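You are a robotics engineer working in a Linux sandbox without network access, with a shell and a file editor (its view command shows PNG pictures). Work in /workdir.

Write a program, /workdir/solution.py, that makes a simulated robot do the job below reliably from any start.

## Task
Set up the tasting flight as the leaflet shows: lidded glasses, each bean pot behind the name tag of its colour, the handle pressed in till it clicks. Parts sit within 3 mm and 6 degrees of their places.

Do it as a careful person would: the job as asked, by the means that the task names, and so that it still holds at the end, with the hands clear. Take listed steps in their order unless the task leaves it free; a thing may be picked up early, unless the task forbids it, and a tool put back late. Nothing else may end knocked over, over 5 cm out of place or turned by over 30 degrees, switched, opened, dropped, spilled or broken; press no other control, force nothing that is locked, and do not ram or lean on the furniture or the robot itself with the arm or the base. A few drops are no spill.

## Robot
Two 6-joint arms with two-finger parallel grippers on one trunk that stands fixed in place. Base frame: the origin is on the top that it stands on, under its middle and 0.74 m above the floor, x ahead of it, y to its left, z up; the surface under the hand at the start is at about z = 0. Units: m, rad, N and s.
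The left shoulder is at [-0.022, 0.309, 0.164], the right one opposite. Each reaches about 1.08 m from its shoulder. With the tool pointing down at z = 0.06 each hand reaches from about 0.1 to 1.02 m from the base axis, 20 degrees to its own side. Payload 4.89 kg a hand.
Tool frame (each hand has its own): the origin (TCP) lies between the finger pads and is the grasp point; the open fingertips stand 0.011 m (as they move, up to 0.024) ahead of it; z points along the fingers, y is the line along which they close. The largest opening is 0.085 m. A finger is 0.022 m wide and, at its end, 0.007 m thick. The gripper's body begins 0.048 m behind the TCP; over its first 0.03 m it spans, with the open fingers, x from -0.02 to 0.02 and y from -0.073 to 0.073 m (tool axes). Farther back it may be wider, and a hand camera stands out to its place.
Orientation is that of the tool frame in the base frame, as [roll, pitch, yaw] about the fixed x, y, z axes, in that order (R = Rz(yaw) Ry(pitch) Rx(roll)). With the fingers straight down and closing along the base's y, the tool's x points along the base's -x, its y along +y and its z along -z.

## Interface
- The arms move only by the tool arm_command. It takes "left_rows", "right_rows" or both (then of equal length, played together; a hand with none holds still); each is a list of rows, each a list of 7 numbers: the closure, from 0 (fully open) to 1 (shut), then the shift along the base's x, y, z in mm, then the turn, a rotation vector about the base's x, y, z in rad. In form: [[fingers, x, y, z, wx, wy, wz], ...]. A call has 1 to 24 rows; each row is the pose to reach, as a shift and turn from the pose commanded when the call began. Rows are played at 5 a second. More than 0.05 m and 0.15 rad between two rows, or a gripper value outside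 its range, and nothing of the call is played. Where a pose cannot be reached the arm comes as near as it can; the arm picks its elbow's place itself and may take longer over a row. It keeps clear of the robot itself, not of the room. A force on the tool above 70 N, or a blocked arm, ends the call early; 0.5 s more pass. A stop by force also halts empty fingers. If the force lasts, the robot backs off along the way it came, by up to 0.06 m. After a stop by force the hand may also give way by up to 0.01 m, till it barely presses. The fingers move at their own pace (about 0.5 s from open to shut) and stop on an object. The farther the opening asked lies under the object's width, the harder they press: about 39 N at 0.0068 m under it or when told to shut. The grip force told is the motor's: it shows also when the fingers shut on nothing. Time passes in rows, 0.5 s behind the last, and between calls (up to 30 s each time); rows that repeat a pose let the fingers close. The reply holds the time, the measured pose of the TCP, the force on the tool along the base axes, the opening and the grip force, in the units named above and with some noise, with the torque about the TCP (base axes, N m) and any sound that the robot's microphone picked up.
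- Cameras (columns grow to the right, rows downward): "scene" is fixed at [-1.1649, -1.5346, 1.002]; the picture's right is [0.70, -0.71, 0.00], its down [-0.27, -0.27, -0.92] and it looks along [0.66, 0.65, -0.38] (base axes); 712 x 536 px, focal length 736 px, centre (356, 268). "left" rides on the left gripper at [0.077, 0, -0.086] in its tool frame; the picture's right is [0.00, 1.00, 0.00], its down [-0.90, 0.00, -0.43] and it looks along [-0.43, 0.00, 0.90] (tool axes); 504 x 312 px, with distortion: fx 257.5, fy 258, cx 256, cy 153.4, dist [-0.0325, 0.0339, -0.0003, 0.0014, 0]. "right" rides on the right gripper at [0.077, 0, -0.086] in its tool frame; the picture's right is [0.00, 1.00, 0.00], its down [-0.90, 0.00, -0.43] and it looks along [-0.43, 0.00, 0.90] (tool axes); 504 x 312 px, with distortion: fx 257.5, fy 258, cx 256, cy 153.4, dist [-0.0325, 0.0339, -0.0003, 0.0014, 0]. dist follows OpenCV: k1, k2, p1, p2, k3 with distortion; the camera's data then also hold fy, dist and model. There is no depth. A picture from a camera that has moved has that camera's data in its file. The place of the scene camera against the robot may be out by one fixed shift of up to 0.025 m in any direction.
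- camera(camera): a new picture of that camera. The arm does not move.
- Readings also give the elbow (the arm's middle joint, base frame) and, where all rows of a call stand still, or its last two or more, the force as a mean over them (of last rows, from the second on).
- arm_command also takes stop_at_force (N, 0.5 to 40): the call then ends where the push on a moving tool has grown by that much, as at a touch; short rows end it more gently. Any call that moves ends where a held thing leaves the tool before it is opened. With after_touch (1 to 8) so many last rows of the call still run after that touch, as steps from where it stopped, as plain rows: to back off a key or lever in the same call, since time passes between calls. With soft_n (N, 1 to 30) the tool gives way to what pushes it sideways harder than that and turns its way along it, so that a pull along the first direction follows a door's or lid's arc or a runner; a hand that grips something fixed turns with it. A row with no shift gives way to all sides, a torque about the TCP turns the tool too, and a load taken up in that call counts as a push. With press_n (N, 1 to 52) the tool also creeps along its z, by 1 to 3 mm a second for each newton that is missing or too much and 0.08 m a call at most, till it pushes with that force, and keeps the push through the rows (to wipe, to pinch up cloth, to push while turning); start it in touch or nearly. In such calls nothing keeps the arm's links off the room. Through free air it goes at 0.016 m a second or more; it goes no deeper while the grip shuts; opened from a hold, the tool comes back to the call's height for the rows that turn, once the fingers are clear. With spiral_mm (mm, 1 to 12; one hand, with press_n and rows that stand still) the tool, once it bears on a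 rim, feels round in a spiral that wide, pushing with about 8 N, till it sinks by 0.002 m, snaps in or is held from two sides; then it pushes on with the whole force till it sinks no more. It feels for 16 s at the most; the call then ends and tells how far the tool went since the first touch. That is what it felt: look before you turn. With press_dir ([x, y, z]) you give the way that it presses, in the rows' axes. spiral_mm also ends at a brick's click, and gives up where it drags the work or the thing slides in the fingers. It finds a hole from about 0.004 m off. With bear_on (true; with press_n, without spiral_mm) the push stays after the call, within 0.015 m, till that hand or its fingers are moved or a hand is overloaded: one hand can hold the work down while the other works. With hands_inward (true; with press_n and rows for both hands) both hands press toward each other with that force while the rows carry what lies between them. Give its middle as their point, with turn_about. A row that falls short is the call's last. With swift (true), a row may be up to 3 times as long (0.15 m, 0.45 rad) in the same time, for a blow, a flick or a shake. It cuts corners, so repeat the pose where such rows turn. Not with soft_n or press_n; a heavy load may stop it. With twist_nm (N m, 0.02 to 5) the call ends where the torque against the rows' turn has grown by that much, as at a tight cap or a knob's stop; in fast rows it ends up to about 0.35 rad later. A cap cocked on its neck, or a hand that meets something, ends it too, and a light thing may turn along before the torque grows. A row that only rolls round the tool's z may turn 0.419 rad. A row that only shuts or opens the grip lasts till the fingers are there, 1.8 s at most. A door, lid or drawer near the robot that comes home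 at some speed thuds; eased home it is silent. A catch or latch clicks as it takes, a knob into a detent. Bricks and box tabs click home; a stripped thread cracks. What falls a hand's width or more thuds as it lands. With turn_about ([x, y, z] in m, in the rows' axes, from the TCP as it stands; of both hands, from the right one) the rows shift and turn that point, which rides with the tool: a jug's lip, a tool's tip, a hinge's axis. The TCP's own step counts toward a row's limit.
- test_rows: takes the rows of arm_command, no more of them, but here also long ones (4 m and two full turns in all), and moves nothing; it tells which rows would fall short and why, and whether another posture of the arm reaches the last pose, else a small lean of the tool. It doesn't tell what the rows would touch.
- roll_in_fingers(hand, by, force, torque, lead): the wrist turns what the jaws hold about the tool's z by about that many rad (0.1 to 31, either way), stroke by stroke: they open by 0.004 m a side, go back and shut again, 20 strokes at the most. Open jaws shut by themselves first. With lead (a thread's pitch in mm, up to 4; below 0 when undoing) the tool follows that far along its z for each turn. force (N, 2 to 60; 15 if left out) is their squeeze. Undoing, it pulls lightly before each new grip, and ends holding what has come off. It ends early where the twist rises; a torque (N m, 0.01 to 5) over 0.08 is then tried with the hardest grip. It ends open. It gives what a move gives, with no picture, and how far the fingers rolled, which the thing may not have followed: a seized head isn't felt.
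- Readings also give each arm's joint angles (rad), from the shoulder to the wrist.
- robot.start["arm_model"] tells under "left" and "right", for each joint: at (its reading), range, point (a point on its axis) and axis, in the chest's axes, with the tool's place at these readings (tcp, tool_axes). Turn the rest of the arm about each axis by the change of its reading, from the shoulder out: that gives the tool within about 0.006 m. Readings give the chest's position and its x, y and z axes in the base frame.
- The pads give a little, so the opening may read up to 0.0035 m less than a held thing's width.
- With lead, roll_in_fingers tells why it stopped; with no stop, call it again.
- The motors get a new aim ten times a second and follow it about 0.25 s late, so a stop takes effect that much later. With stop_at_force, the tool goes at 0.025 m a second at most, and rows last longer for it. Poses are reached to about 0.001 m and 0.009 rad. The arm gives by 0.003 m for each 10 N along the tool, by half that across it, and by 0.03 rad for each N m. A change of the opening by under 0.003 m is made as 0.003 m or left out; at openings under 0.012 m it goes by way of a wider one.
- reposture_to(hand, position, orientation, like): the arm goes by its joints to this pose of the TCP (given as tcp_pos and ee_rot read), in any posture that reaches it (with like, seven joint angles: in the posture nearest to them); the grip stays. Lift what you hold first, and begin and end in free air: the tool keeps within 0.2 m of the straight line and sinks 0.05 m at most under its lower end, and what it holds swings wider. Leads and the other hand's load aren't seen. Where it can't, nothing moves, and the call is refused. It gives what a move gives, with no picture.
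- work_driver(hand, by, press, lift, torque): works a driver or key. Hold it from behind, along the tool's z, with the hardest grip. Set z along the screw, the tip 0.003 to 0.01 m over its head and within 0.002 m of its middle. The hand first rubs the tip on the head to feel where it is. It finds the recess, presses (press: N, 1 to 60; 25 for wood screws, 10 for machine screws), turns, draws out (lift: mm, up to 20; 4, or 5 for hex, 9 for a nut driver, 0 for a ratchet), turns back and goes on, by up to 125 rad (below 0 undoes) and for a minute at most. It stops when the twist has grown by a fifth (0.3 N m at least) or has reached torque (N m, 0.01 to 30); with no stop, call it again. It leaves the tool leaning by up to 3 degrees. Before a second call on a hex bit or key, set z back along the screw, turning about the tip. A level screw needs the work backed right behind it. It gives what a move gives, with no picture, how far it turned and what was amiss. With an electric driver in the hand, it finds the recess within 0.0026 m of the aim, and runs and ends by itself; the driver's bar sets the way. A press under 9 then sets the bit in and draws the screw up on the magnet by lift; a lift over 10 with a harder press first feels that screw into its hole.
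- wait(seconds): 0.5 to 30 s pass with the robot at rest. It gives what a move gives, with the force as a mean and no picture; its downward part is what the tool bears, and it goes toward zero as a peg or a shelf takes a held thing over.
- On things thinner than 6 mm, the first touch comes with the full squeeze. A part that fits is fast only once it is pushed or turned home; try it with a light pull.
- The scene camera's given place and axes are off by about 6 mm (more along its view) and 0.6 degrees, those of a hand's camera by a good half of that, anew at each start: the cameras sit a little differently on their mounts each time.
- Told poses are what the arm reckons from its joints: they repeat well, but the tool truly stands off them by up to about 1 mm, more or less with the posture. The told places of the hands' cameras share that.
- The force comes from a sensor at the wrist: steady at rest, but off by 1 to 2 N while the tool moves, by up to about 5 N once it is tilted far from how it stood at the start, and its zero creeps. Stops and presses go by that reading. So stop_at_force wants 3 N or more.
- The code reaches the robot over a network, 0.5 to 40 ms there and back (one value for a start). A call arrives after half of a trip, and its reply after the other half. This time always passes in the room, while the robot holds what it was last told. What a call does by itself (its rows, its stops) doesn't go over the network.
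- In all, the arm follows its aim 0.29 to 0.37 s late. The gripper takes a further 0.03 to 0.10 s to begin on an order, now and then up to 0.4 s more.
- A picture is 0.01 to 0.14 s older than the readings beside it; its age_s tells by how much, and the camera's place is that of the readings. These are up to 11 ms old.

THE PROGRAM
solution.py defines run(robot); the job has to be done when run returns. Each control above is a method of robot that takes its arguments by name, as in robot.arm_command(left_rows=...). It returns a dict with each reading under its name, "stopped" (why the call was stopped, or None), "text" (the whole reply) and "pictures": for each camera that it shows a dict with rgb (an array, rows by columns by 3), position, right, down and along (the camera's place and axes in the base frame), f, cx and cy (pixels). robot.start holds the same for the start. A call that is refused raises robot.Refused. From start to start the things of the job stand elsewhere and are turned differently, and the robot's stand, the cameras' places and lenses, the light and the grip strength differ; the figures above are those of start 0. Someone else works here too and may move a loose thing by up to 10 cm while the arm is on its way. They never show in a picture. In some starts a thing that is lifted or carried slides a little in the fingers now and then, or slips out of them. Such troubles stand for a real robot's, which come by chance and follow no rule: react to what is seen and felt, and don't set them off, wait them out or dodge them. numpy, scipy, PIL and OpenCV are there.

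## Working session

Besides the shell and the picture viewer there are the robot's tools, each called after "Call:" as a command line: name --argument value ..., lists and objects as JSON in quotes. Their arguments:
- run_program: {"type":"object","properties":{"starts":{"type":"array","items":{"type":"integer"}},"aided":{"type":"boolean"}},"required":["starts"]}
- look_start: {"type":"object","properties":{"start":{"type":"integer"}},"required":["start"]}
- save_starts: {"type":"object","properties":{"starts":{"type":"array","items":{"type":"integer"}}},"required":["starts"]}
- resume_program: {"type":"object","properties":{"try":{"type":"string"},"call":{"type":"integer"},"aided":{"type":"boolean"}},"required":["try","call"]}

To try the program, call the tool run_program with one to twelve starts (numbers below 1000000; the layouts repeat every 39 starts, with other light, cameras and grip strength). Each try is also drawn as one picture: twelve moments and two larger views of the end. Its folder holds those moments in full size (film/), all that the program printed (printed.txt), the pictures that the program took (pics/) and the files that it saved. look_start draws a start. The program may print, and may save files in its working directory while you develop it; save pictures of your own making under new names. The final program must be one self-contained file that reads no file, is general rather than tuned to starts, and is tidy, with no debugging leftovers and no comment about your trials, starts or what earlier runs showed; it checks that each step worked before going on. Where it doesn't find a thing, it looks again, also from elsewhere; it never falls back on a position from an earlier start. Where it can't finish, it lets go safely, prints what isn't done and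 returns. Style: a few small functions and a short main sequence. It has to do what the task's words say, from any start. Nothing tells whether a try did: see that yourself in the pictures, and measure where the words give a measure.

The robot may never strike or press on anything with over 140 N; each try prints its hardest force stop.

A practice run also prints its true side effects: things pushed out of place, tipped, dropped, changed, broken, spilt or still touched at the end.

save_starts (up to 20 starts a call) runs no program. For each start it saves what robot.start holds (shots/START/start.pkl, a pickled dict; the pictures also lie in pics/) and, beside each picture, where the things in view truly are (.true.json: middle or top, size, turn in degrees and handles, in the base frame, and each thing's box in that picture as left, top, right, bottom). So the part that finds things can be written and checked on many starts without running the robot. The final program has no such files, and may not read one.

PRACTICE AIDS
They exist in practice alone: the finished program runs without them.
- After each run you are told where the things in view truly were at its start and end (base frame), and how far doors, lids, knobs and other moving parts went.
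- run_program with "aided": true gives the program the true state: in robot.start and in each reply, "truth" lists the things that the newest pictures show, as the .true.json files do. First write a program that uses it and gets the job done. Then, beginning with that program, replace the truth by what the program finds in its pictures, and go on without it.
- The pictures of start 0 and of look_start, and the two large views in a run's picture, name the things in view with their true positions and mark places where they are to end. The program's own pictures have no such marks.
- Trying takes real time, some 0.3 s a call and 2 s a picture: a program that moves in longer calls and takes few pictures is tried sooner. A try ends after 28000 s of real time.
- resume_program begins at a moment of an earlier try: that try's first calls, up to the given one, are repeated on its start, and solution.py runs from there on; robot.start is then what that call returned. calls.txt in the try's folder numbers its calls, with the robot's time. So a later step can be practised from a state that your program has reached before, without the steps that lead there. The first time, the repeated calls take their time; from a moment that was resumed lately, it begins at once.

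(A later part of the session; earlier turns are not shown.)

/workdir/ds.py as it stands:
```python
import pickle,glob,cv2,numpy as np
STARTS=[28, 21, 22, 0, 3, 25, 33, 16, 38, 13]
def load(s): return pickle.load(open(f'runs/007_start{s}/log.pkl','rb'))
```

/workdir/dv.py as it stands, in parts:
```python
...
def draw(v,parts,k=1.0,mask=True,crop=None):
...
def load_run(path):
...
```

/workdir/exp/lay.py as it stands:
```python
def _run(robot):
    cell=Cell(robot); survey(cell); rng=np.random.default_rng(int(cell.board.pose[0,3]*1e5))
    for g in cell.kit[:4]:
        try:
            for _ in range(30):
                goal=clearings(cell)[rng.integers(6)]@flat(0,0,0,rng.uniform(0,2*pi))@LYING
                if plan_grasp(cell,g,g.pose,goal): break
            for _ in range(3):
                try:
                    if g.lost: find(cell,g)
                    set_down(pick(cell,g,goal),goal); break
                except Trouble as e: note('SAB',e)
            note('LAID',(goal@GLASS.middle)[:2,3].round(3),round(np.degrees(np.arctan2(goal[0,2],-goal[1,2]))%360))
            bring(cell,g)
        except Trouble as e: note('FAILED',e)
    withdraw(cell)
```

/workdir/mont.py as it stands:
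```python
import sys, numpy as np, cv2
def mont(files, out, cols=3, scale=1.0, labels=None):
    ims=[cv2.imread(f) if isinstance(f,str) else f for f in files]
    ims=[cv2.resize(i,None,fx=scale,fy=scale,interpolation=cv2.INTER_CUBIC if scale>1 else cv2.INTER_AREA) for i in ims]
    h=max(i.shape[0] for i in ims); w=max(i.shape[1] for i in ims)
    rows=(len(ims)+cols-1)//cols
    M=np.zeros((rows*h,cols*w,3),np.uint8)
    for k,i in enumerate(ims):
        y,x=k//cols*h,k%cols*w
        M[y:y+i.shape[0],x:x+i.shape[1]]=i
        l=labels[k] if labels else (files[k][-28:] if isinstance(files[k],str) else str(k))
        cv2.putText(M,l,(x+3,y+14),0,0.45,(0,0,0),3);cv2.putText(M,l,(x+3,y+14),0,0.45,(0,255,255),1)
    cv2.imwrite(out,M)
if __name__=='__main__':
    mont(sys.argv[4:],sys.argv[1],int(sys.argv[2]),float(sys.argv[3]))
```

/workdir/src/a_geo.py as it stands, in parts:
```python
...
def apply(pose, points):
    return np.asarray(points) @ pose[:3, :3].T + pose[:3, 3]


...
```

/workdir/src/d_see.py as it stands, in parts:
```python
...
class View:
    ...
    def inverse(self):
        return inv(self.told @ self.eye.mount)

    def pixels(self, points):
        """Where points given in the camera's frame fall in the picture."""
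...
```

```bash
cd /workdir && cat src/f_job.py src/z_dev.py build.sh
```

```text
# ---------------------------------------------------------------- finding the things

SURE, LIKELY = 0.55, 0.35  # the scores that it takes to find a thing, and to believe that it is still there
LOOKOUTS = ((0.31, 0.43, 0.3, pi, 0.4), (0.46, 0.33, 0.32, pi, 0), (0.45, 0.08, 0.32, pi, 0.3), (0.28, 0.12, 0.3, pi, 0.5))


def best_of(fits):
    return max(fits, key=lambda fit: fit[1], default=(None, 0.0))


def take_over(hand):
    """Clears the table's air for this hand and swings it in on a short arm."""
    park(hand.other)
    if hand.parked:
        travel(hand, from_polar(hand.side, (0.3, 0, 0.32, 0, 0)), (0.3, 0.27, 0.33))


def tour(hand):
    """Views of the hand's half of the table."""
    take_over(hand)
    hand.opening, views = 0 if hand.load else NARROW, []
    for stance in LOOKOUTS:
        with suppress(Trouble):
            travel(hand, np.array(stance) * (1, hand.side, 1, hand.side, 1))
            views.append(hand.look())
    return views


def circle(hand, pose):
    """Views of a place from above it, with the hand turned between them."""
    take_over(hand)
    hand.opening, views = 0 if hand.load else NARROW, []
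    spot = to_polar(hand.side, [*pose[:2, 3], 0.22, pi, 0])
    spot[0] = np.clip(spot[0], 0.33, 0.62)
    for spot[3] in (-2, 0, 2) if to_polar(hand.side, hand.stance)[3] < 0 else (2, 0, -2):
        for spot[2] in (0.22, 0.28, 0.34):
            with suppress(Trouble):
                travel(hand, from_polar(hand.side, spot))
                views.append(hand.look())
                break
    return views


def search(cell, views, part):
    """Looks for a part where nothing else is known to be. Tells whether it was found.

    One that has gone astray may also be on the board or in its seat, and a glass may lie on its side.
    """
    astray = part.pose is not None

    def gap(thing, pose):
        return thing.distance(np.append((pose @ part.kind.middle)[:2, 3], 0.01))

    def free(pose):
        return all(gap(thing, pose) > 0.012 for thing in cell.known if not (astray and thing is cell.board))

    def spots(sought):
        return [raised(spot, BOARD_TOP * (gap(cell.board, spot) < 0)) for spot in guesses(views, sought) if free(spot)]

    fits = [locate(views, part, part.seat(cell.board.pose))] if astray else []
    if astray and part.kind is GLASS:
        near = [spot for spot in spots(Part(TIPPED, part.tint)) if offset(spot, part.pose) < 0.25]
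        fits += [fit for fit in (match_tipped(views, part, spot) for spot in near[:8]) if free(fit[0])]
    for rank, spot in enumerate(spots(part)[:100]):
        if rank < 12 or best_of(fits)[1] < SURE:
            fit = locate(views, part, spot, (20, 14, *FAR) if part.kind is LEAFLET else FAR)
            fits += [fit] if free(fit[0]) else []
    pose, score = best_of(fits)
    note("search", part, score, pose if pose is None else (pose @ part.kind.middle)[:3, 3], sorted(round(fit[1], 2) for fit in fits)[-6:])
    if score > (LIKELY if part.kind is LEAFLET else SURE):
        part.pose, part.lost = pose, False
    return not part.lost


def see_board(cell, views):
    """Takes the board's pose from its recesses and the parts that sit in them. Tells whether it was found."""
    board = cell.board
    pose, score = best_of(locate(views, board, board.pose, reaches, cell.seated) for reaches in (NEAR, (14, *FAR)))
    note("board", score, (pose - board.pose)[:2, 3] * 1000, wrap(yaw_of(pose) - yaw_of(board.pose)))
    if score < SURE and len(views) > 1:
        pose, score = best_of(locate(views, board, guess, (14, *FAR), cell.seated) for guess in guesses(views, board)[:8])
        note("BOARD AGAIN", score)
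    board.lost = score < SURE
    if not board.lost:
        board.pose = pose
        for part in cell.seated:
            part.pose = part.seat(pose)
    return not board.lost


def find(cell, part):
    """Looks for a lost thing with either hand: about its last place, over the whole table, then patch by patch."""
    hands = cell.ready
    nearby = (circle(hand, part.pose) for hand in hands if part.pose is not None)
    patches = (circle(hand, flat(x, y * hand.side)) for hand in hands for x, y, *_ in LOOKOUTS)
    for views in filter(None, itertools.chain(nearby, map(tour, hands[::-1]), patches)):
        found = see_board(cell, views) if part is cell.board else search(cell, views, part)
        if found and not upright(part.pose):
            spot = part.pose @ inv(LYING)
            part.pose, score = match_tipped(views + circle(views[0].eye, spot), part, spot)
            part.lost = score < SURE
        if not part.lost:
            return
    raise Trouble(f"the {part} is nowhere to be seen")


def learn_camera(hand):
    """Looks over the table with one hand and fits its camera's mount to the board. Gives the views."""
    board = hand.cell.board
    for _ in range(3):
        hand.mount, views = np.eye(4), tour(hand)
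        if not views:
            continue
        hand.wood = np.median(np.vstack([view.rgb[view.free > 0.99] for view in views]), 0)
        board.pose, _ = best_of(locate(views, board, guess) for guess in guesses(views, board)[:6])
        board.lost = board.pose is None
        if not board.lost:
            views += circle(hand, board.pose)
            score = calibrate(views, board)
            note("calibrated", score)
            if score > 0.7:
                return views
    raise Trouble("the board was not seen clearly")


def survey(cell):
    """Looks over the table with both hands and finds the things on it."""
    for hand in cell.hands:
        hand.rise(max(0, 0.32 - hand.stance[2]))
    views = [view for hand in cell.hands[::-1] for view in learn_camera(hand)]
    for part in (cell.leaflet, *cell.kit[::-1]):
        search(cell, views, part)
        if part.lost: note("NOT FOUND", part)
    for part in (cell.leaflet, *cell.kit):
        with suppress(Trouble):
            if part.lost:
                find(cell, part)


# ---------------------------------------------------------------- picking

LIFT = 0.08


def grips(part):
    """The ways to hold a part: its pose in the tool frame, its width between the fingers and their opening before."""
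    width, opening, tips = part.kind.grip

    def pinch(height, yaw, tilt, depth=0.008):
        return inv(tool_frame([0, 0, height, yaw, tilt]) @ frame((0, 0, depth - fingertip(width))))

    if part.kind is HANDLE:  # the hand leans to one side of it, so that the camera sees a foot past the bar
        for tilt, lean in itertools.product((0.6, 0.75), (0.25, -0.25)):
            yield pinch(0, 0, tilt, 0.016) @ inv(frame((0, 0, BAR), (lean, 0, 0))), width, opening
    elif upright(part.pose):
        for tilt, yaw in itertools.product(0.15 * np.array(sorted(range(-6, 7), key=abs)), (0, pi) if part.kind is TAG else (0,)):
            yield pinch(tips + 0.008 * np.cos(tilt) + 0.011 * abs(np.sin(tilt)), yaw, tilt), width, opening
    else:
        for side in (1, -1):
            yield from ((pinch(0.035, 0, side * tilt), width, 0.06) for tilt in (0.6, 0.75, 0.9, 1.05, 1.3, 1.57, 1.85, 2.1))
            yield inv(frame((0, 0, 0.03), (side * pi / 2, 0, 0)) @ frame((0, 0, 0.002 - fingertip(0.06)))), 0.06, 0.075


def best_stance(hand, part, pose, grip, width):
    """The roomiest way to stand with a part at this pose and to rise from there. Gives its cost and the tool's pose."""
    turns = np.arange(0, 2 * pi, pi / 24 if part.kind.round else 2 * pi if part.kind is TAG else pi)
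    tools = [pose @ flat(0, 0, 0, turn) @ inv(grip) for turn in turns]
    tools = [tool for tool in tools if abs(tool[2, 1]) < (0.5 if part.kind is HANDLE else 0.1) and tool[2, 2] < -0.45]
    if not tools:
        return np.inf, None
    stances = np.array([stance_of(raised(tool, height)) for tool in tools for height in (0, 0.025, 0.05, 0.075, 0.1)])
    margin, room = gaps(hand, stances, width, part, other_at=parking(-hand.side))
    margin, room = margin.reshape(len(tools), -1).min(1), room.reshape(len(tools), 5, -1).min(1)
    radius, _, _, twist, _ = to_polar(hand.side, stances[::5]).T
    cost = (np.exp(-room / 0.006).sum(1) + 0.8 * np.exp(-margin / 0.01) + np.exp(-margin / 0.003) + np.abs(stances[::5, 4])
            + 2 * np.maximum(radius - 0.62, 0) + 0.04 * np.abs(twist) + 0.02 * np.abs(twist - to_polar(hand.side, hand.stance)[3]))
    for failed in hand.failed:
        cost += 2 * (np.abs(wrap(stances[::5] - failed)) < (0.02, 0.02, 1, 0.3, 0.2)).all(1)
    cost[(margin < 0) | (room.min(1) < WORKING_GAP)] = np.inf
    return cost.min(), tools[cost.argmin()]


def plan_grasp(cell, part, start, goal):
    """The hand, the tool's pose and the grip for taking a part so that it can also be set down at the goal, if any."""
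    least, plan, hands = np.inf, None, [hand for hand in cell.ready if not hand.barred_by(part, goal)]
    for (grip, width, opening), hand in itertools.product(grips(part), hands):
        cost, tool = best_stance(hand, part, start, grip, opening)
        if cost + 0.25 * hand.parked < least:
            cost += 0.25 * hand.parked + best_stance(hand, part, goal, grip, width + 0.012)[0]
            least, plan = (cost, (hand, tool, grip, width, opening)) if cost < least else (least, plan)
    return plan


def confirm(hand, part):
    """Looks whether a standing part is still where it is thought to be. Gives its pose."""
    if not upright(part.pose):
        return part.pose
    view = hand.look()
    pose, score = locate([view], part, part.pose)
    note("confirm", part, score, (pose - part.pose)[:2, 3] * 1000, wrap(yaw_of(pose) - yaw_of(part.pose)), hand.stance)
    if score < LIKELY or offset(pose, part.pose) > 0.004:
        part.lost = True
        hand.failed.append(hand.stance)
        raise Trouble(f"the {part} is not where it was")
    return pose


def see_foot(hand, view, slide=0, pitch=0.03):
    """Takes from the leg in view how the handle has rolled in the fingers; it may also have slid or pitched by about so much."""
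    handle = hand.load
    pivot, across = handle.pose @ flat(0, 0, BAR), hand.pose[:3, 1]
    pivot[:3, 1], pivot[:3, 2] = across, np.cross(pivot[:3, 0], across)
    starts = [pivot @ frame((sign * slide, 0, 0), (roll, sign * pitch, 0)) @ inv(pivot) @ handle.pose
              for roll in (0, 0.04, -0.04) for sign in (0, 1, -1)]
    pose, score = best_of(locate([view], handle, start, NEAR, (), pivot, (slide, 0, 0, 0.04, pitch, 0), slice(-1, None)) for start in starts)
    d = inv(handle.pose) @ pose; note("handle", slide, pitch, score, apply(d, (0, 0, BAR))[0] * 1000, turn_between(np.eye(4), d) * 1000)
    if score > SURE:
        handle.pose, hand.grip = pose, inv(hand.pose) @ pose


def see_load(hand, view):
    """Takes from a view how the load lies between the fingers; it may have slid down in them."""
    part = hand.load
    if part.kind is HANDLE:
        return see_foot(hand, view)

    def fit(slide, play):
        pose, score = locate([view], part, raised(part.pose, -slide), NEAR, pivot=flat(0, 0, 0, hand.stance[3]),
                             priors=(0.0007, 0.001, play, 0, 0, 0))
        return pose, score - 3 * abs((pose - part.pose)[2, 3])

    pose, score = fit(0, 0)
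    slid, merit = best_of(fit(slide, 0.003) for slide in np.arange(0, 0.04, 0.004) if part.kind.round)
    note("load", score, (pose - part.pose)[:3, 3] * 1000, merit, slid if slid is None else (slid - part.pose)[:3, 3] * 1000)
    if merit > score + 0.02 and (part.pose - slid)[2, 3] > 0.0025:
        pose, score = slid, merit
        note("SLID", part, (part.pose - slid)[2, 3] * 1000)
    if score > SURE:
        part.pose, hand.grip = pose, inv(hand.pose) @ pose


def pick(cell, part, goal, look_twice=False):
    """Takes a part with a grip that suits its goal, and lifts it. Gives the hand that holds it."""
    plan = plan_grasp(cell, part, part.pose, goal)
    if not plan:
        part.lost = True
        raise Trouble(f"there is no room to take the {part}")
    hand, tool, grip, width, opening = plan
    take_over(hand)
    hand.opening = opening
    travel(hand, stance_of(raised(tool, LIFT)))
    before, part.pose = part.pose, confirm(hand, part)
    tool = part.pose @ inv(before) @ tool
    hand.follow(hand.line(raised(tool, 0.002), 0.01), stop_at_force=6)
    if look_twice:
        confirm(hand, part)
    hand.follow(hand.line(tool))
    hand.set_fingers(0)
    note("shut", hand.width, (hand.pose - tool)[:3, 3] * 1000, turn_between(tool, hand.pose))
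    if abs(hand.width - width) > 0.003:
        hand.set_fingers(opening)
        part.lost = True
        raise Trouble(f"the fingers missed the {part}")
    hand.load, hand.grip = part, frame(apply(inv(hand.pose), tool[:3, 3]) * (1, 0, 1)) @ grip
    hand.source = hand.pose @ hand.grip
    if hand.rise(0.03, stop_at_force=10):
        let_go(hand)
        raise Trouble(f"the {part} is stuck")
    hand.rise(LIFT - 0.03)
    if upright(part.pose):
        see_load(hand, hand.look())
    return hand


# ---------------------------------------------------------------- placing


def line_up(hand):
    """Carries the load to just above its seat. Gives the tool's pose for when it is in."""
    cell, part = hand.cell, hand.load
    _, floor, depth = part.kind.seat
    cost, tool = best_stance(hand, part, part.seat(cell.board.pose), hand.grip, hand.width + 0.012)
    if cost == np.inf:
        raise Trouble(f"there is no room to set the {part} in")
    turn = flat(0, 0, 0, yaw_of(inv(part.seat(cell.board.pose)) @ tool @ hand.grip))
    travel(hand, stance_of(raised(tool, max(0.11 - floor, 0.05))))
    for close in (False, True):
        if close:
            hand.follow(hand.line(raised(tool, depth + (0.03 if part.kind is HANDLE else 0.009)), 0.01), stop_at_force=6)
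        view = hand.look()
        see_load(hand, view)
        found = see_board(cell, [view])
        before, tool = tool, part.seat(cell.board.pose) @ turn @ inv(hand.grip)
        if not found or offset(tool, before) > 0.008:
            hand.failed.append(hand.stance)
            raise Trouble(f"the {part} is not over its seat")
    return tool


def set_in(hand, tool):
    """Lowers the load by feel, and feels round for the opening where it catches. Gives how high it stays."""
    if hand.load.kind is HANDLE:
        return peck_in(hand, tool @ hand.grip)
    hand.feel_down(tool)
    note("down", (hand.pose - tool)[:3, 3] * 1000, turn_between(tool, hand.pose), stance_of(tool))
    if hand.sink(tool, 8) > HOME:
        note("sunk", (hand.pose - tool)[:3, 3] * 1000)
        hand.play([hand.pose] * 3, press_n=8, spiral_mm=4, press_dir=DOWN)
        note("spiral", str(hand.cell.readings["stopped"])[30:70], (hand.pose - tool)[:3, 3] * 1000, hand.force)
    return (hand.pose - tool)[2, 3]


def peck_in(hand, seat):
    """Sets the handle's feet down at spot after spot about its seat, giving way where the holes' rims push them along."""
    handle, unloaded = hand.load, hand.force
    for nudge, twist in itertools.product((0, 0.0015, -0.0015), (0, 0.006, -0.006)):
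        tool = seat @ flat(nudge, -LEG * twist, 0, twist) @ inv(hand.grip)
        hand.feel_down(tool)
        d = inv(seat) @ hand.load.pose; note("down", 0, apply(d, (LEG, 0, 0)) * 1000 - (LEG * 1000, 0, 0), turn_between(np.eye(4), d))
        for _ in range(4):
            height = hand.sink(tool, 8)
            if height < 0.005:
                d = inv(seat) @ hand.load.pose; note("ended", apply(d, (LEG, 0, 0)) * 1000 - (LEG * 1000, 0, 0), turn_between(np.eye(4), d), (hand.force - unloaded) @ seat[:3, :3])
                return height
            lean = (hand.force - unloaded) @ seat[:3, 0]
            note("twist", apply(inv(seat) @ handle.pose, (0, 0, BAR))[0] * 10, height * 1000, lean, (hand.force - unloaded)[2], 0)
            if abs(lean) < 2:
                break
            tool = frame(0.0002 * lean * seat[:3, 0]) @ tool
        slid = handle.pose[2, 3] > BOARD_TOP + 0.002  # the feet met the board early, and now stand level on it
        if slid:
            hand.grip = inv(hand.pose) @ flat(*handle.pose[:2, 3], BOARD_TOP, yaw_of(handle.pose))
        hand.rise(0.03)
        see_foot(hand, hand.look(), *((0.005, 0) if slid else ()))
    return np.inf


def let_go(hand):
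    hand.load = None
    hand.set_fingers(hand.width + 0.012)
    hand.rise(LIFT)


def set_down(hand, goal):
    """Sets the load down on the table or in its holder."""
    part = hand.load
    cost, tool = best_stance(hand, part, goal, hand.grip, hand.width + 0.012)
    if cost == np.inf:
        raise Trouble(f"there is no room to set the {part} down")
    travel(hand, stance_of(raised(tool, LIFT)))
    hand.follow(hand.line(raised(tool, 0.03)), stop_at_force=6)
    set_in(hand, tool)
    part.lost = True
    let_go(hand)


def clearings(cell):
    """The roomiest spots on the table between the things."""
    places = [thing.pose[:3, 3] * (1, 1, 0) for thing in cell.known]
    spots = np.unique([((first + second) / 2).round(2) for first, second in itertools.combinations(places, 2)], axis=0)
    room = np.min([thing.distance(spots) for thing in cell.known]
                  + [norm(spots[:, :2] - ball[:2], axis=1) - 0.15 for ball in TRUNK], 0)
    return [flat(*spot) for spot in spots[np.argsort(-room)[:12:2]]]


def put_back(hand):
    """Sets any load down where it came from, or else in a clearing."""
    for goal in (hand.source, *clearings(hand.cell)) if hand.load else ():
        with suppress(Trouble):
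            if hand.load:
                set_down(hand, goal)


def stand_up(cell, glass):
    """Stands a tipped glass in a clearing. Where it lies badly for that, it is only laid there the right way round."""
    spots = clearings(cell)
    beds = ((spot @ flat(0, 0, 0, yaw) @ LYING, spot) for spot in spots for yaw in np.arange(8) * pi / 4)
    for goal in itertools.chain(spots, (bed for bed, spot in beds if plan_grasp(cell, glass, bed, spot))):
        if plan_grasp(cell, glass, glass.pose, goal):
            note("STAND", goal[:3, 3], upright(goal))
            return set_down(pick(cell, glass, goal), goal)
    raise Trouble("there is no room to stand the glass up")


def sits(views, part):
    """Whether the views show a part on its seat."""
    pose, score = locate(views, part, part.pose)
    note("check", part, score, (pose - part.pose)[:2, 3] * 1000)
    return score > LIKELY and offset(pose, part.pose) < (0.002 if part.kind.round else 0.003)


def inspect(hand, parts):
    """Looks at the board from three sides. Parts that don't sit on their seats count as lost. Gives these."""
    cell = hand.cell
    views = circle(hand, np.mean([part.pose for part in parts], 0))
    if not see_board(cell, views):
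        find(cell, cell.board)
    amiss = [part for part in parts if not sits(views, part)]
    for part in amiss:
        part.seated, part.lost = False, True
    return amiss


def place(hand):
    """Sets the held part on its seat, lets go and makes sure that it sits there."""
    cell, part = hand.cell, hand.load
    cell.clicked = False
    if set_in(hand, line_up(hand)) > part.kind.seat[2] - 0.0035:
        raise Trouble(f"the {part} did not go in")
    part.pose = part.seat(cell.board.pose)
    let_go(hand)
    part.seated, view = True, hand.look()
    if not (see_board(cell, [view]) and sits([view], part)):
        note("DOUBT", part)
        if inspect(hand, [part]):
            raise Trouble(f"the {part} does not sit right")


def press_home(hand, handle):
    """Presses on the handle's grip with shut fingers, till it has clicked."""
    top = tool_frame([*apply(handle.pose, (0, 0, HANDLE.size[2] + fingertip(0))), hand.stance[3], 0])
    hand.opening = 0
    travel(hand, stance_of(raised(top, 0.05)))
    hand.follow(hand.line(raised(top, 0.02), 0.01), stop_at_force=6)
    for _ in range(3):
        if hand.feel_down(top) < 0.004:
            hand.play([hand.pose] * 12, press_n=52, press_dir=DOWN)
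            note("PRESSED", hand.cell.readings.get("heard"), (hand.pose - top)[:3, 3] * 1000, hand.cell.readings[f"{hand.name}_ft_force"])
        hand.rise(0.035)
        if hand.cell.clicked:
            return hand.rise(0.04)
    handle.seated = False
    raise Trouble("the handle does not click home")


# ---------------------------------------------------------------- the job

TRIES = 10


def bring(cell, part):
    """Puts one part on its seat, trying again after a hitch; after every second one with a new grasp."""
    for attempt in range(TRIES):
        try:
            for thing in (cell.board, part):
                if thing.lost:
                    find(cell, thing)
            if upright(part.pose) or cell.holder:
                return place(cell.holder or pick(cell, part, part.seat(cell.board.pose), attempt % 2 == 0))
            stand_up(cell, part)
        except Trouble as trouble:
            note("TROUBLE", part, trouble)
            hand = cell.ready[0]
            with suppress(Trouble):
                hand.rise(np.clip(0.24 - hand.stance[2], 0, LIFT))
            if hand.load and part.kind is not HANDLE and (attempt % 2 or not upright(hand.source)):
                put_back(hand)
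    raise Trouble(f"the {part} could not be put in place")


def set_up(cell, parts):
    """Brings the parts in their order, till a look over the board finds them all on their seats."""
    for _ in range(3):
        for part in parts:
            if not part.seated:
                bring(cell, part)
        if not inspect(cell.ready[0], [part for part in parts if part.kind in (LID, POT, TAG)]):
            return
        note("AUDIT", [str(part) for part in parts if not part.seated])
    raise Trouble("the parts don't stay on their seats")


def withdraw(cell):
    """Sets down what is still held and takes the hands away."""
    for hand in cell.ready:
        put_back(hand)
        with suppress(Trouble):
            park(hand)


def run(robot):
    cell = Cell(robot)
    try:
        survey(cell)
        *parts, handle = cell.kit
        set_up(cell, parts)
        bring(cell, handle)
        press_home(cell.ready[0], handle)
        set_up(cell, parts)
        print("The tasting flight is set up.")
    except Trouble as trouble:
        print(f"Stopped: {trouble}. Not in place:", ", ".join(str(part) for part in cell.kit if not part.seated))
    withdraw(cell)


import pickle, time, traceback
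_LOG, _CELL, _NOTES, _CALLS = [], [], [], []
def note(*a):
    np.set_printoptions(suppress=True, precision=4, linewidth=200)
    t = _CELL[0].readings.get('time', 0) if _CELL else 0
    _NOTES.append(" ".join([f"[{t:.0f} p{len(_LOG)}]", *[f"{x:.3g}" if isinstance(x, float) else str(x) for x in a]]).replace("np.float64", ""))
    if str(a[0]).isupper(): print(_NOTES[-1][:150], flush=True)
    open('notes.txt', 'a').write(_NOTES[-1] + '\n')
def _parts(c): return [c.board, c.leaflet, *c.kit]
class _Spy:
    def __init__(s, r): s.r = r; s.start = r.start; s.Refused = r.Refused
    def __getattr__(s, k): return getattr(s.r, k)
    def arm_command(s, **k):
        r = s.r.arm_command(**k); _CALLS.append((len(_LOG), k, {a: b for a, b in r.items() if a != 'pictures'})); return r
    def camera(s, camera):
        r = s.r.camera(camera=camera); c = _CELL[0]; h = [h for h in c.hands if h.name == camera][0]
        _LOG.append(dict(hand=camera, tag='', pic=r['pictures'][camera], truth=r.get('truth'), last={k: v for k, v in c.readings.items() if k != 'pictures'},
                         mount=h.mount, wood=h.wood, load=_parts(c).index(h.load) if h.load else None, grip=h.grip,
                         poses=[None if p.lost else p.pose for p in _parts(c)], columns=[p.column if p.seated else None for p in _parts(c)]))
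        return r
_init = Cell.__init__
def _i(s, robot): _init(s, robot); _CELL[:] = [s]
Cell.__init__ = _i
_run = run
def run(robot):
    t0 = time.time()
    try: _run(_Spy(robot))
    except Exception: print(traceback.format_exc()[-900:])
    for l in _LOG: l['pic'] = dict(l['pic'], rgb=cv2.imencode('.jpg', l['pic']['rgb'], [cv2.IMWRITE_JPEG_QUALITY, 98, cv2.IMWRITE_JPEG_SAMPLING_FACTOR, cv2.IMWRITE_JPEG_SAMPLING_FACTOR_444])[1])
    pickle.dump(dict(log=_LOG, calls=_CALLS, eyes={h.name: (h.mount, h.wood) for h in _CELL[0].hands}), open('log.pkl', 'wb'))
    print('left', len(_CELL[0].kit) - len(_CELL[0].seated), 'real', round(time.time() - t0), 'cpu', round(time.process_time()), 'sim', _CELL[0].readings.get('time'))
#!/bin/bash
cd /workdir
if [ "$1" = final ]; then cat src/[a-y]_*.py | grep -v 'note("' > solution.py; else cat src/[a-z]_*.py > solution.py; fi
python3 -c "import solution"
```

```bash
cd /workdir && cp -r src old/src_c8 && cat dv.py mkresume.py exp/tw.py t50.py && grep -n -A14 "slipped" runs/028_start42/notes.txt | cut -c1-220 | head -50
```

```text
import glob,pickle,time
for f in sorted(glob.glob('src/[a-y]_*.py')): exec(open(f).read())
from mont import mont
from lay import truth
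import ds
np.set_printoptions(suppress=True,precision=4,linewidth=200)
class Eye:
    def __init__(s): s.mount=np.eye(4); s.wood=None; s.load=None
def stance_of(last,h):
    R=Rotation.from_euler('xyz',last[h+'_ee_rot']).as_matrix()
    return np.array([*last[h+'_tcp_pos'],np.arctan2(R[0,1],-R[1,1]),np.arcsin(R[2,0])])
def mkviews(L):
    eyes={h:Eye() for h in SIDES}; V=[]
    for l in L:
        h=l['hand']; B=[TRUNK]
        for g,s in SIDES.items():
            q=stance_of(l['last'],g); u,f,_=arm_balls(s,q); B+=[u[0],f[0],placed_balls(hand_balls(l['last'][g+'_grip_width'])[:-7 if g==h else None],q)[0]]
        v=View(eyes[h],l['pic'],np.vstack(B),[]); v.tag=l['tag']; v.hand=h; v.raw=l['pic']['rgb']; V.append(v)
    for h,e in eyes.items():
        if any(v.hand==h for v in V): e.wood=np.median(np.vstack([v.rgb[v.free>.99] for v in V if v.hand==h and v.tag!='cal']),0)
    return V,eyes
def draw(v,parts,k=1.0,mask=True,crop=None):
    im=v.raw[...,::-1].astype(np.float32)
    if mask: im=im*(0.6+0.4*v.free[...,None])+(1-v.free[...,None])*[60,0,0]
    im=cv2.resize(im.clip(0,255).astype(np.uint8),None,fx=k,fy=k,interpolation=cv2.INTER_CUBIC)
    for p in parts:
        T=v.inverse(); P,N,s=outline(v,p.outlines(p.pose),v.cover(p),T)
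        for u,w in v.pixels(apply(T,P)): cv2.circle(im,(int(((u+.5)*k-.5)*16),int(((w+.5)*k-.5)*16)),6,(0,255,0),-1,cv2.LINE_AA,4)
    if crop is not None:
        u,w=(v.pixels(apply(v.inverse(),crop[0]))*k).astype(int); r=crop[1]
        im=cv2.copyMakeBorder(im,r,r,r,r,0); u=np.clip(u,0,im.shape[1]-2*r); w=np.clip(w,0,im.shape[0]-2*r); im=im[w:w+2*r,u:u+2*r]
    return im
def setup(s,L=None):
    V,eyes=mkviews(L or ds.load(s)); b=Part(BOARD,'dark'); sv=[v for v in V if v.tag!='cal']
    b.pose=locate(sv,b,guesses(sv,b,1)[0])[0]
    for h in SIDES:
        if any(v.hand==h for v in V): calibrate([v for v in V if v.hand==h],b)
    return V,eyes,b
class _E: pass
def load_run(path):
    D=pickle.load(open(path+'/log.pkl','rb')); L=D['log']; V=[]
    for l in L:
        if l['pic']['rgb'].ndim<3: l['pic']['rgb']=cv2.imdecode(l['pic']['rgb'],1)
        h=l['hand']; B=[TRUNK]; e=_E(); e.mount,e.wood=D['eyes'][h]
        for g,s in SIDES.items():
            q=stance_of(l['last'],g); u,f,_=arm_balls(s,q); B+=[u[0],f[0],placed_balls(hand_balls(min(.085,l['last'][g+'_grip_width']))[:-7 if g==h else None],q)[0]]
        tool=frame(l['last'][h+'_tcp_pos'],Rotation.from_euler('xyz',l['last'][h+'_ee_rot']).as_rotvec()); P=parts_of(l)
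        if l['load'] is not None: P[l['load']].pose=tool@l['grip']
        e.load=None if l['load'] is None else P[l['load']]
        v=View(e,l['pic'],np.vstack(B),[p for p in P[2:] if p.pose is not None]); v.raw=l['pic']['rgb']; v.l=l; v.hand=h; v.tool=tool; v.P=P; V.append(v)
    return V
def parts_of(l):
    P=[Part(BOARD,'dark'),Part(LEAFLET,'white')]+[Part(GLASS,'clear') for _ in range(4)]+[Part(LID,'white') for _ in range(4)]+[Part(k,c) for k in (POT,TAG) for c in COLOURS]+[Part(HANDLE,'brass')]
    for p,q,c,x in zip(P,l['poses'],l['columns'],[0,0,*COLUMNS*4,0]): p.pose,p.lost,p.seated,p.column=q,q is None,c is not None,x
    return P
def surveys():
    for run,s,L,E,T,b in pickle.load(open('surveys.pkl','rb')):
        V,eyes=mkviews(L)
        for h,e in eyes.items(): e.mount,e.wood=E[h]
        yield s,V,T,b
def note(*a): pass
def load_some(path,idx):
    D=pickle.load(open(path+'/log.pkl','rb')); D['log']=[D['log'][i] for i in idx]
    import os; os.makedirs('/tmp/ls',exist_ok=True); pickle.dump(D,open('/tmp/ls/log.pkl','wb')); return load_run('/tmp/ls')
"""mkresume.py RUN_startS picture_index [extra.py]: builds a solution.py that goes on from that picture; prints the call number."""
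import sys,pickle,subprocess,base64,os
run,i=sys.argv[1],int(sys.argv[2])
D=pickle.load(open(f'runs/{run}/log.pkl','rb')); l=D['log'][i]
calls=[int(x.split()[0]) for x in open(f'runs/{run}/calls.txt') if x.split()[-1]=='camera']
calls=calls[-len(D['log']):]
print('call',calls[i],'hand',l['hand'],'load',l['load'],'time',l['last']['time'])
L=lambda a: None if a is None else a.tolist()
state=dict(eyes={h:(L(m),L(w)) for h,(m,w) in D['eyes'].items()},poses=[L(p) for p in l['poses']],columns=l['columns'],hand=l['hand'],load=l['load'],grip=L(l['grip']))
subprocess.run('./build.sh')
open('solution.py','a').write(f'''
_STATE={state!r}
def survey(cell):
    cell.readings=cell.robot.wait(seconds=0.5)
    for h in cell.hands:
        h.mount,h.wood=map(np.array,_STATE['eyes'][h.name]); h.opening=h.width
    for p,q,c in zip(_parts(cell),_STATE['poses'],_STATE['columns']): p.pose,p.lost,p.seated=None if q is None else np.array(q),q is None,c is not None
    if _STATE['load'] is not None:
        h=[h for h in cell.hands if h.name==_STATE['hand']][0]; h.load,h.grip,h.opening=_parts(cell)[_STATE['load']],np.array(_STATE['grip']),0; h.source=h.load.pose; h.load.pose=h.pose@h.grip
'''+(open(sys.argv[3]).read() if sys.argv[3:] else ''))

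def _run(robot):
    cell = Cell(robot); survey(cell); part = cell.kit[-1]
    hand = pick(cell, part, part.seat(cell.board.pose), True)
    for a, e, w in ((0, 0, 0), (0.001, 0, 0), (-0.001, 0, 0), (0, 0.001, 0), (0, 0, 0.008), (0.002, 0, 0), (-0.002, 0, 0), (0, 0, -0.008), (0, 0, 0)):
        tool = line_up(hand); t0 = cell.readings["time"]; b = cell.board.pose
        h = peck_in(hand, tool @ hand.grip @ flat(a, e - LEG * w, 0, w))
        note("TRIAL", a, e, w, "height", h * 1000, "took", cell.readings["time"] - t0, b[:2, 3])
        hand.rise(0.08)
    hand.grip = frame((0, 0, -0.008)) @ hand.grip
    bring(cell, part); press_home(hand, part); withdraw(cell)
from dv import *
ims=[]
for v in load_some('runs/028_start47',[11,12,17,18,19,41]):
    ims.append(draw(v,[],3,False,(np.array([0.162,0.010,0.03]),200)))
for v in load_some('runs/028_start42',[106,115]):
    ims.append(draw(v,[],3,False,(np.array([0.353,-0.297,0.002]),200)))
mont(ims,'v/a.png',4,1)
D=pickle.load(open('runs/028_start47/log.pkl','rb'))
for n,k,r in D['calls']:
    h='left' if 'left_rows' in k else 'right'
    if 113<r['time']<123: print(r['time'],{a:b for a,b in k.items() if 'rows' not in a},r[h+'_tcp_pos'],r[h+'_ee_rot'],r[h+'_ft_force'],r[h+'_wrist_torque'],r[h+'_grip_width'],r['stopped'])
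185:[570 p105] TROUBLE purple tag the purple tag slipped out of the fingers
186-[582 p108] search purple tag 0.311 [ 0.3489 -0.2992  0.023 ] [(0.0), (0.0), (0.13), (0.14), (0.19), (0.31)]
187-[609 p111] search purple tag 0.3 [ 0.3472 -0.2891  0.023 ] [(0.07), (0.08), (0.12), (0.15), (0.24), (0.3)]
188-[623 p115] search purple tag 0.553 [ 0.3507 -0.2792  0.023 ] [(0.0), (0.0), (0.0), (0.0), (0.44), (0.55)]
189-[641 p116] confirm purple tag 0.77 [ 8.1575 -1.1252] -0.0633 [ 0.3516 -0.2809  0.1302  2.2852  0.145 ]
190-[641 p116] TROUBLE purple tag the purple tag is not where it was
191-[654 p119] search purple tag 0.329 [ 0.3494 -0.2993  0.023 ] [(0.14), (0.17), (0.17), (0.24), (0.3), (0.33)]
192-[687 p122] search purple tag 0.473 [ 0.3482 -0.2967  0.023 ] [(0.05), (0.11), (0.15), (0.2), (0.25), (0.47)]
193-[699 p126] search purple tag 0.512 [ 0.3502 -0.2791  0.023 ] [(0.0), (0.0), (0.0), (0.0), (0.41), (0.51)]
194-[723 p130] search purple tag 0.631 [0.7019 0.2711 0.023 ] [(0.0), (0.0), (0.26), (0.38), (0.44), (0.63)]
195-[723 p130] TROUBLE purple tag there is no room to take the purple tag
196-[736 p133] search purple tag 0 [ 0.2324 -0.2296  0.03  ] [(0.0), (0.0), (0.0), (0.0), 0.0, (0.0)]
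197-[788 p136] search purple tag 0.437 [0.164  0.4907 0.023 ] [(0.0), (0.28), (0.36), (0.39), (0.43), (0.44)]
198-[800 p140] search purple tag 0.544 [ 0.3503 -0.2788  0.023 ] [(0.0), (0.0), (0.0), (0.0), (0.45), (0.54)]
199-[825 p144] search purple tag 0.435 [ 0.3546 -0.2966  0.023 ] [(0.0), (0.0), (0.0), (0.22), (0.33), (0.44)]
```

View /workdir/start0/pics/000_scene.png

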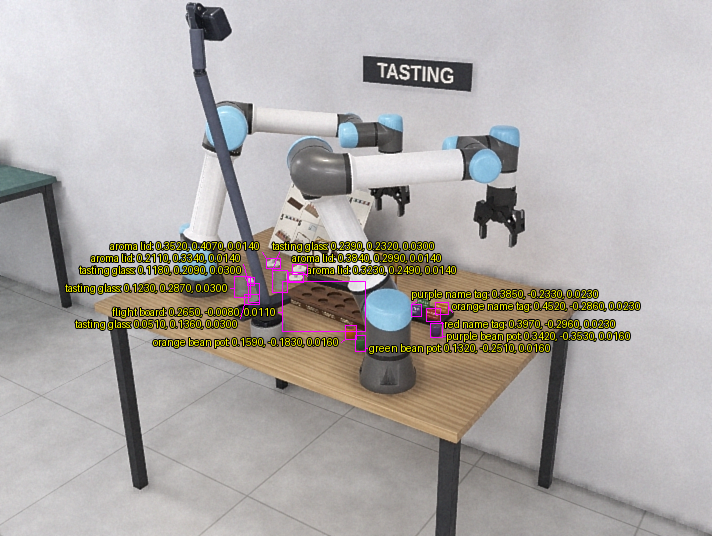

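```bash
cd /workdir && cat > t60.py <<'E'
from dv import *
ims=[]
V=load_run('runs/028_start42')
for i in range(105,119):
    ims.append(draw(V[i],[],3,False,(np.array([0.353,-0.297,0.002]),130)))
n=0
for i,v in enumerate(V[:105]):
    for p in V[20].P[14:18]:
        c=apply(inv(p.pose),v.told[:3,3]); px=v.pixels(apply(v.inverse(),apply(p.pose,(0,0,.03))))
        if i<90 and c[1]>0.09 and norm(c)<0.3 and 20<px[0]<480 and 20<px[1]<200 and n<6: n+=1; print(i,p,c); ims.append(draw(v,[],4,False,(apply(p.pose,(0,0,.03)),130)))
mont(ims,'v/a.png',5,1)
print(V[104].P[16].pose, V[105].tool)
E
python3 t60.py
```

```text
[[ 0.0867  0.9962 -0.0012  0.4053]
 [-0.9962  0.0867 -0.0041 -0.3928]
 [-0.004   0.0016  1.      0.0833]
 [ 0.      0.      0.      1.    ]] [[ 0.4757 -0.8796 -0.0004  0.3522]
 [-0.8796 -0.4757  0.002  -0.2669]
 [-0.002  -0.0006 -1.      0.2194]
 [ 0.      0.      0.      1.    ]]
```

View /workdir/v/a.png

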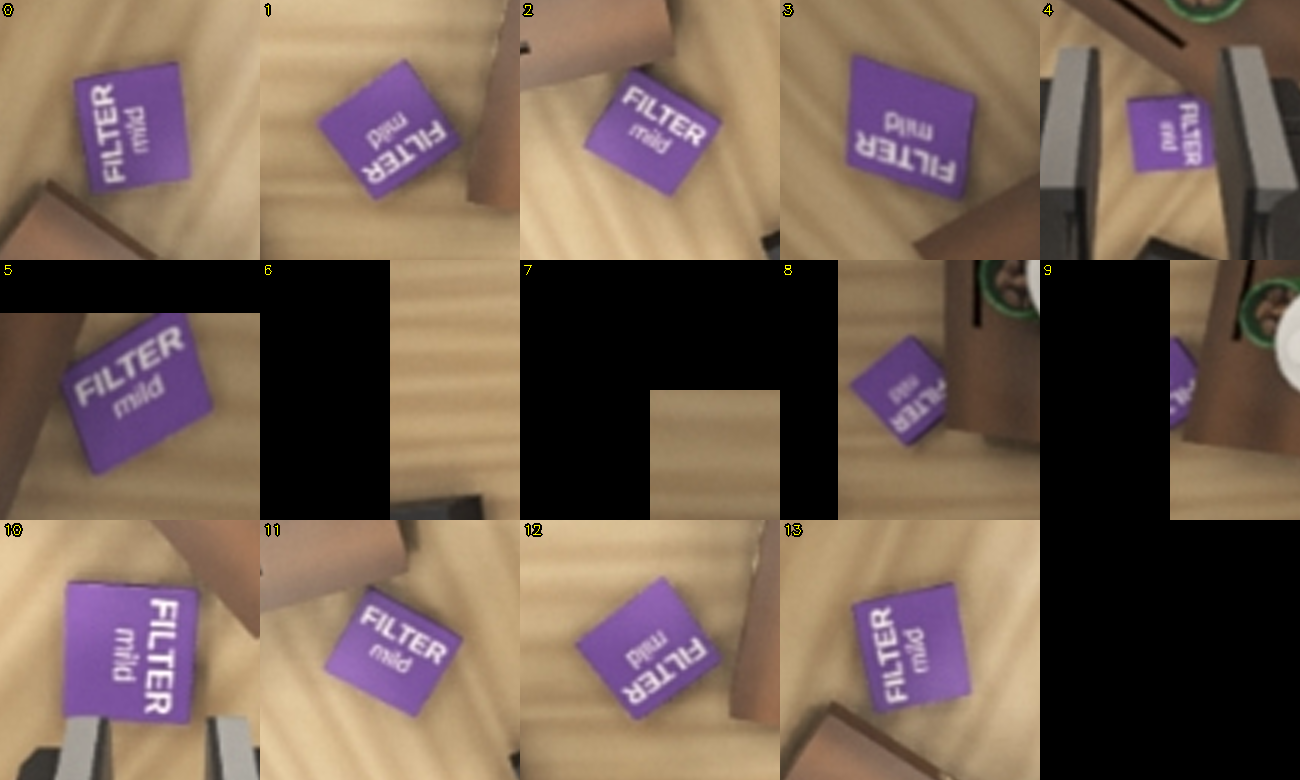

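```bash
cd /workdir && cat > t60.py <<'E'
from dv import *
ims=[]
for run in ('028_start42','028_start43'):
  V=load_run('runs/'+run); n=0
  for i,v in enumerate(V):
    for p in v.P[14:18]:
        if p.pose is None: continue
        c=apply(inv(p.pose),v.told[:3,3]); px=v.pixels(apply(v.inverse(),apply(p.pose,(0,0,.03))))
        if c[1]>0.4*norm(c) and norm(c)<0.4 and 20<px[0]<480 and 20<px[1]<260 and n<10: n+=1; print(i,p,c); ims.append(draw(v,[],4,False,(apply(p.pose,(0,0,.03)),100)))
mont(ims,'v/a.png',7,1)
E
python3 t60.py | wc -l
```

```text
13
```

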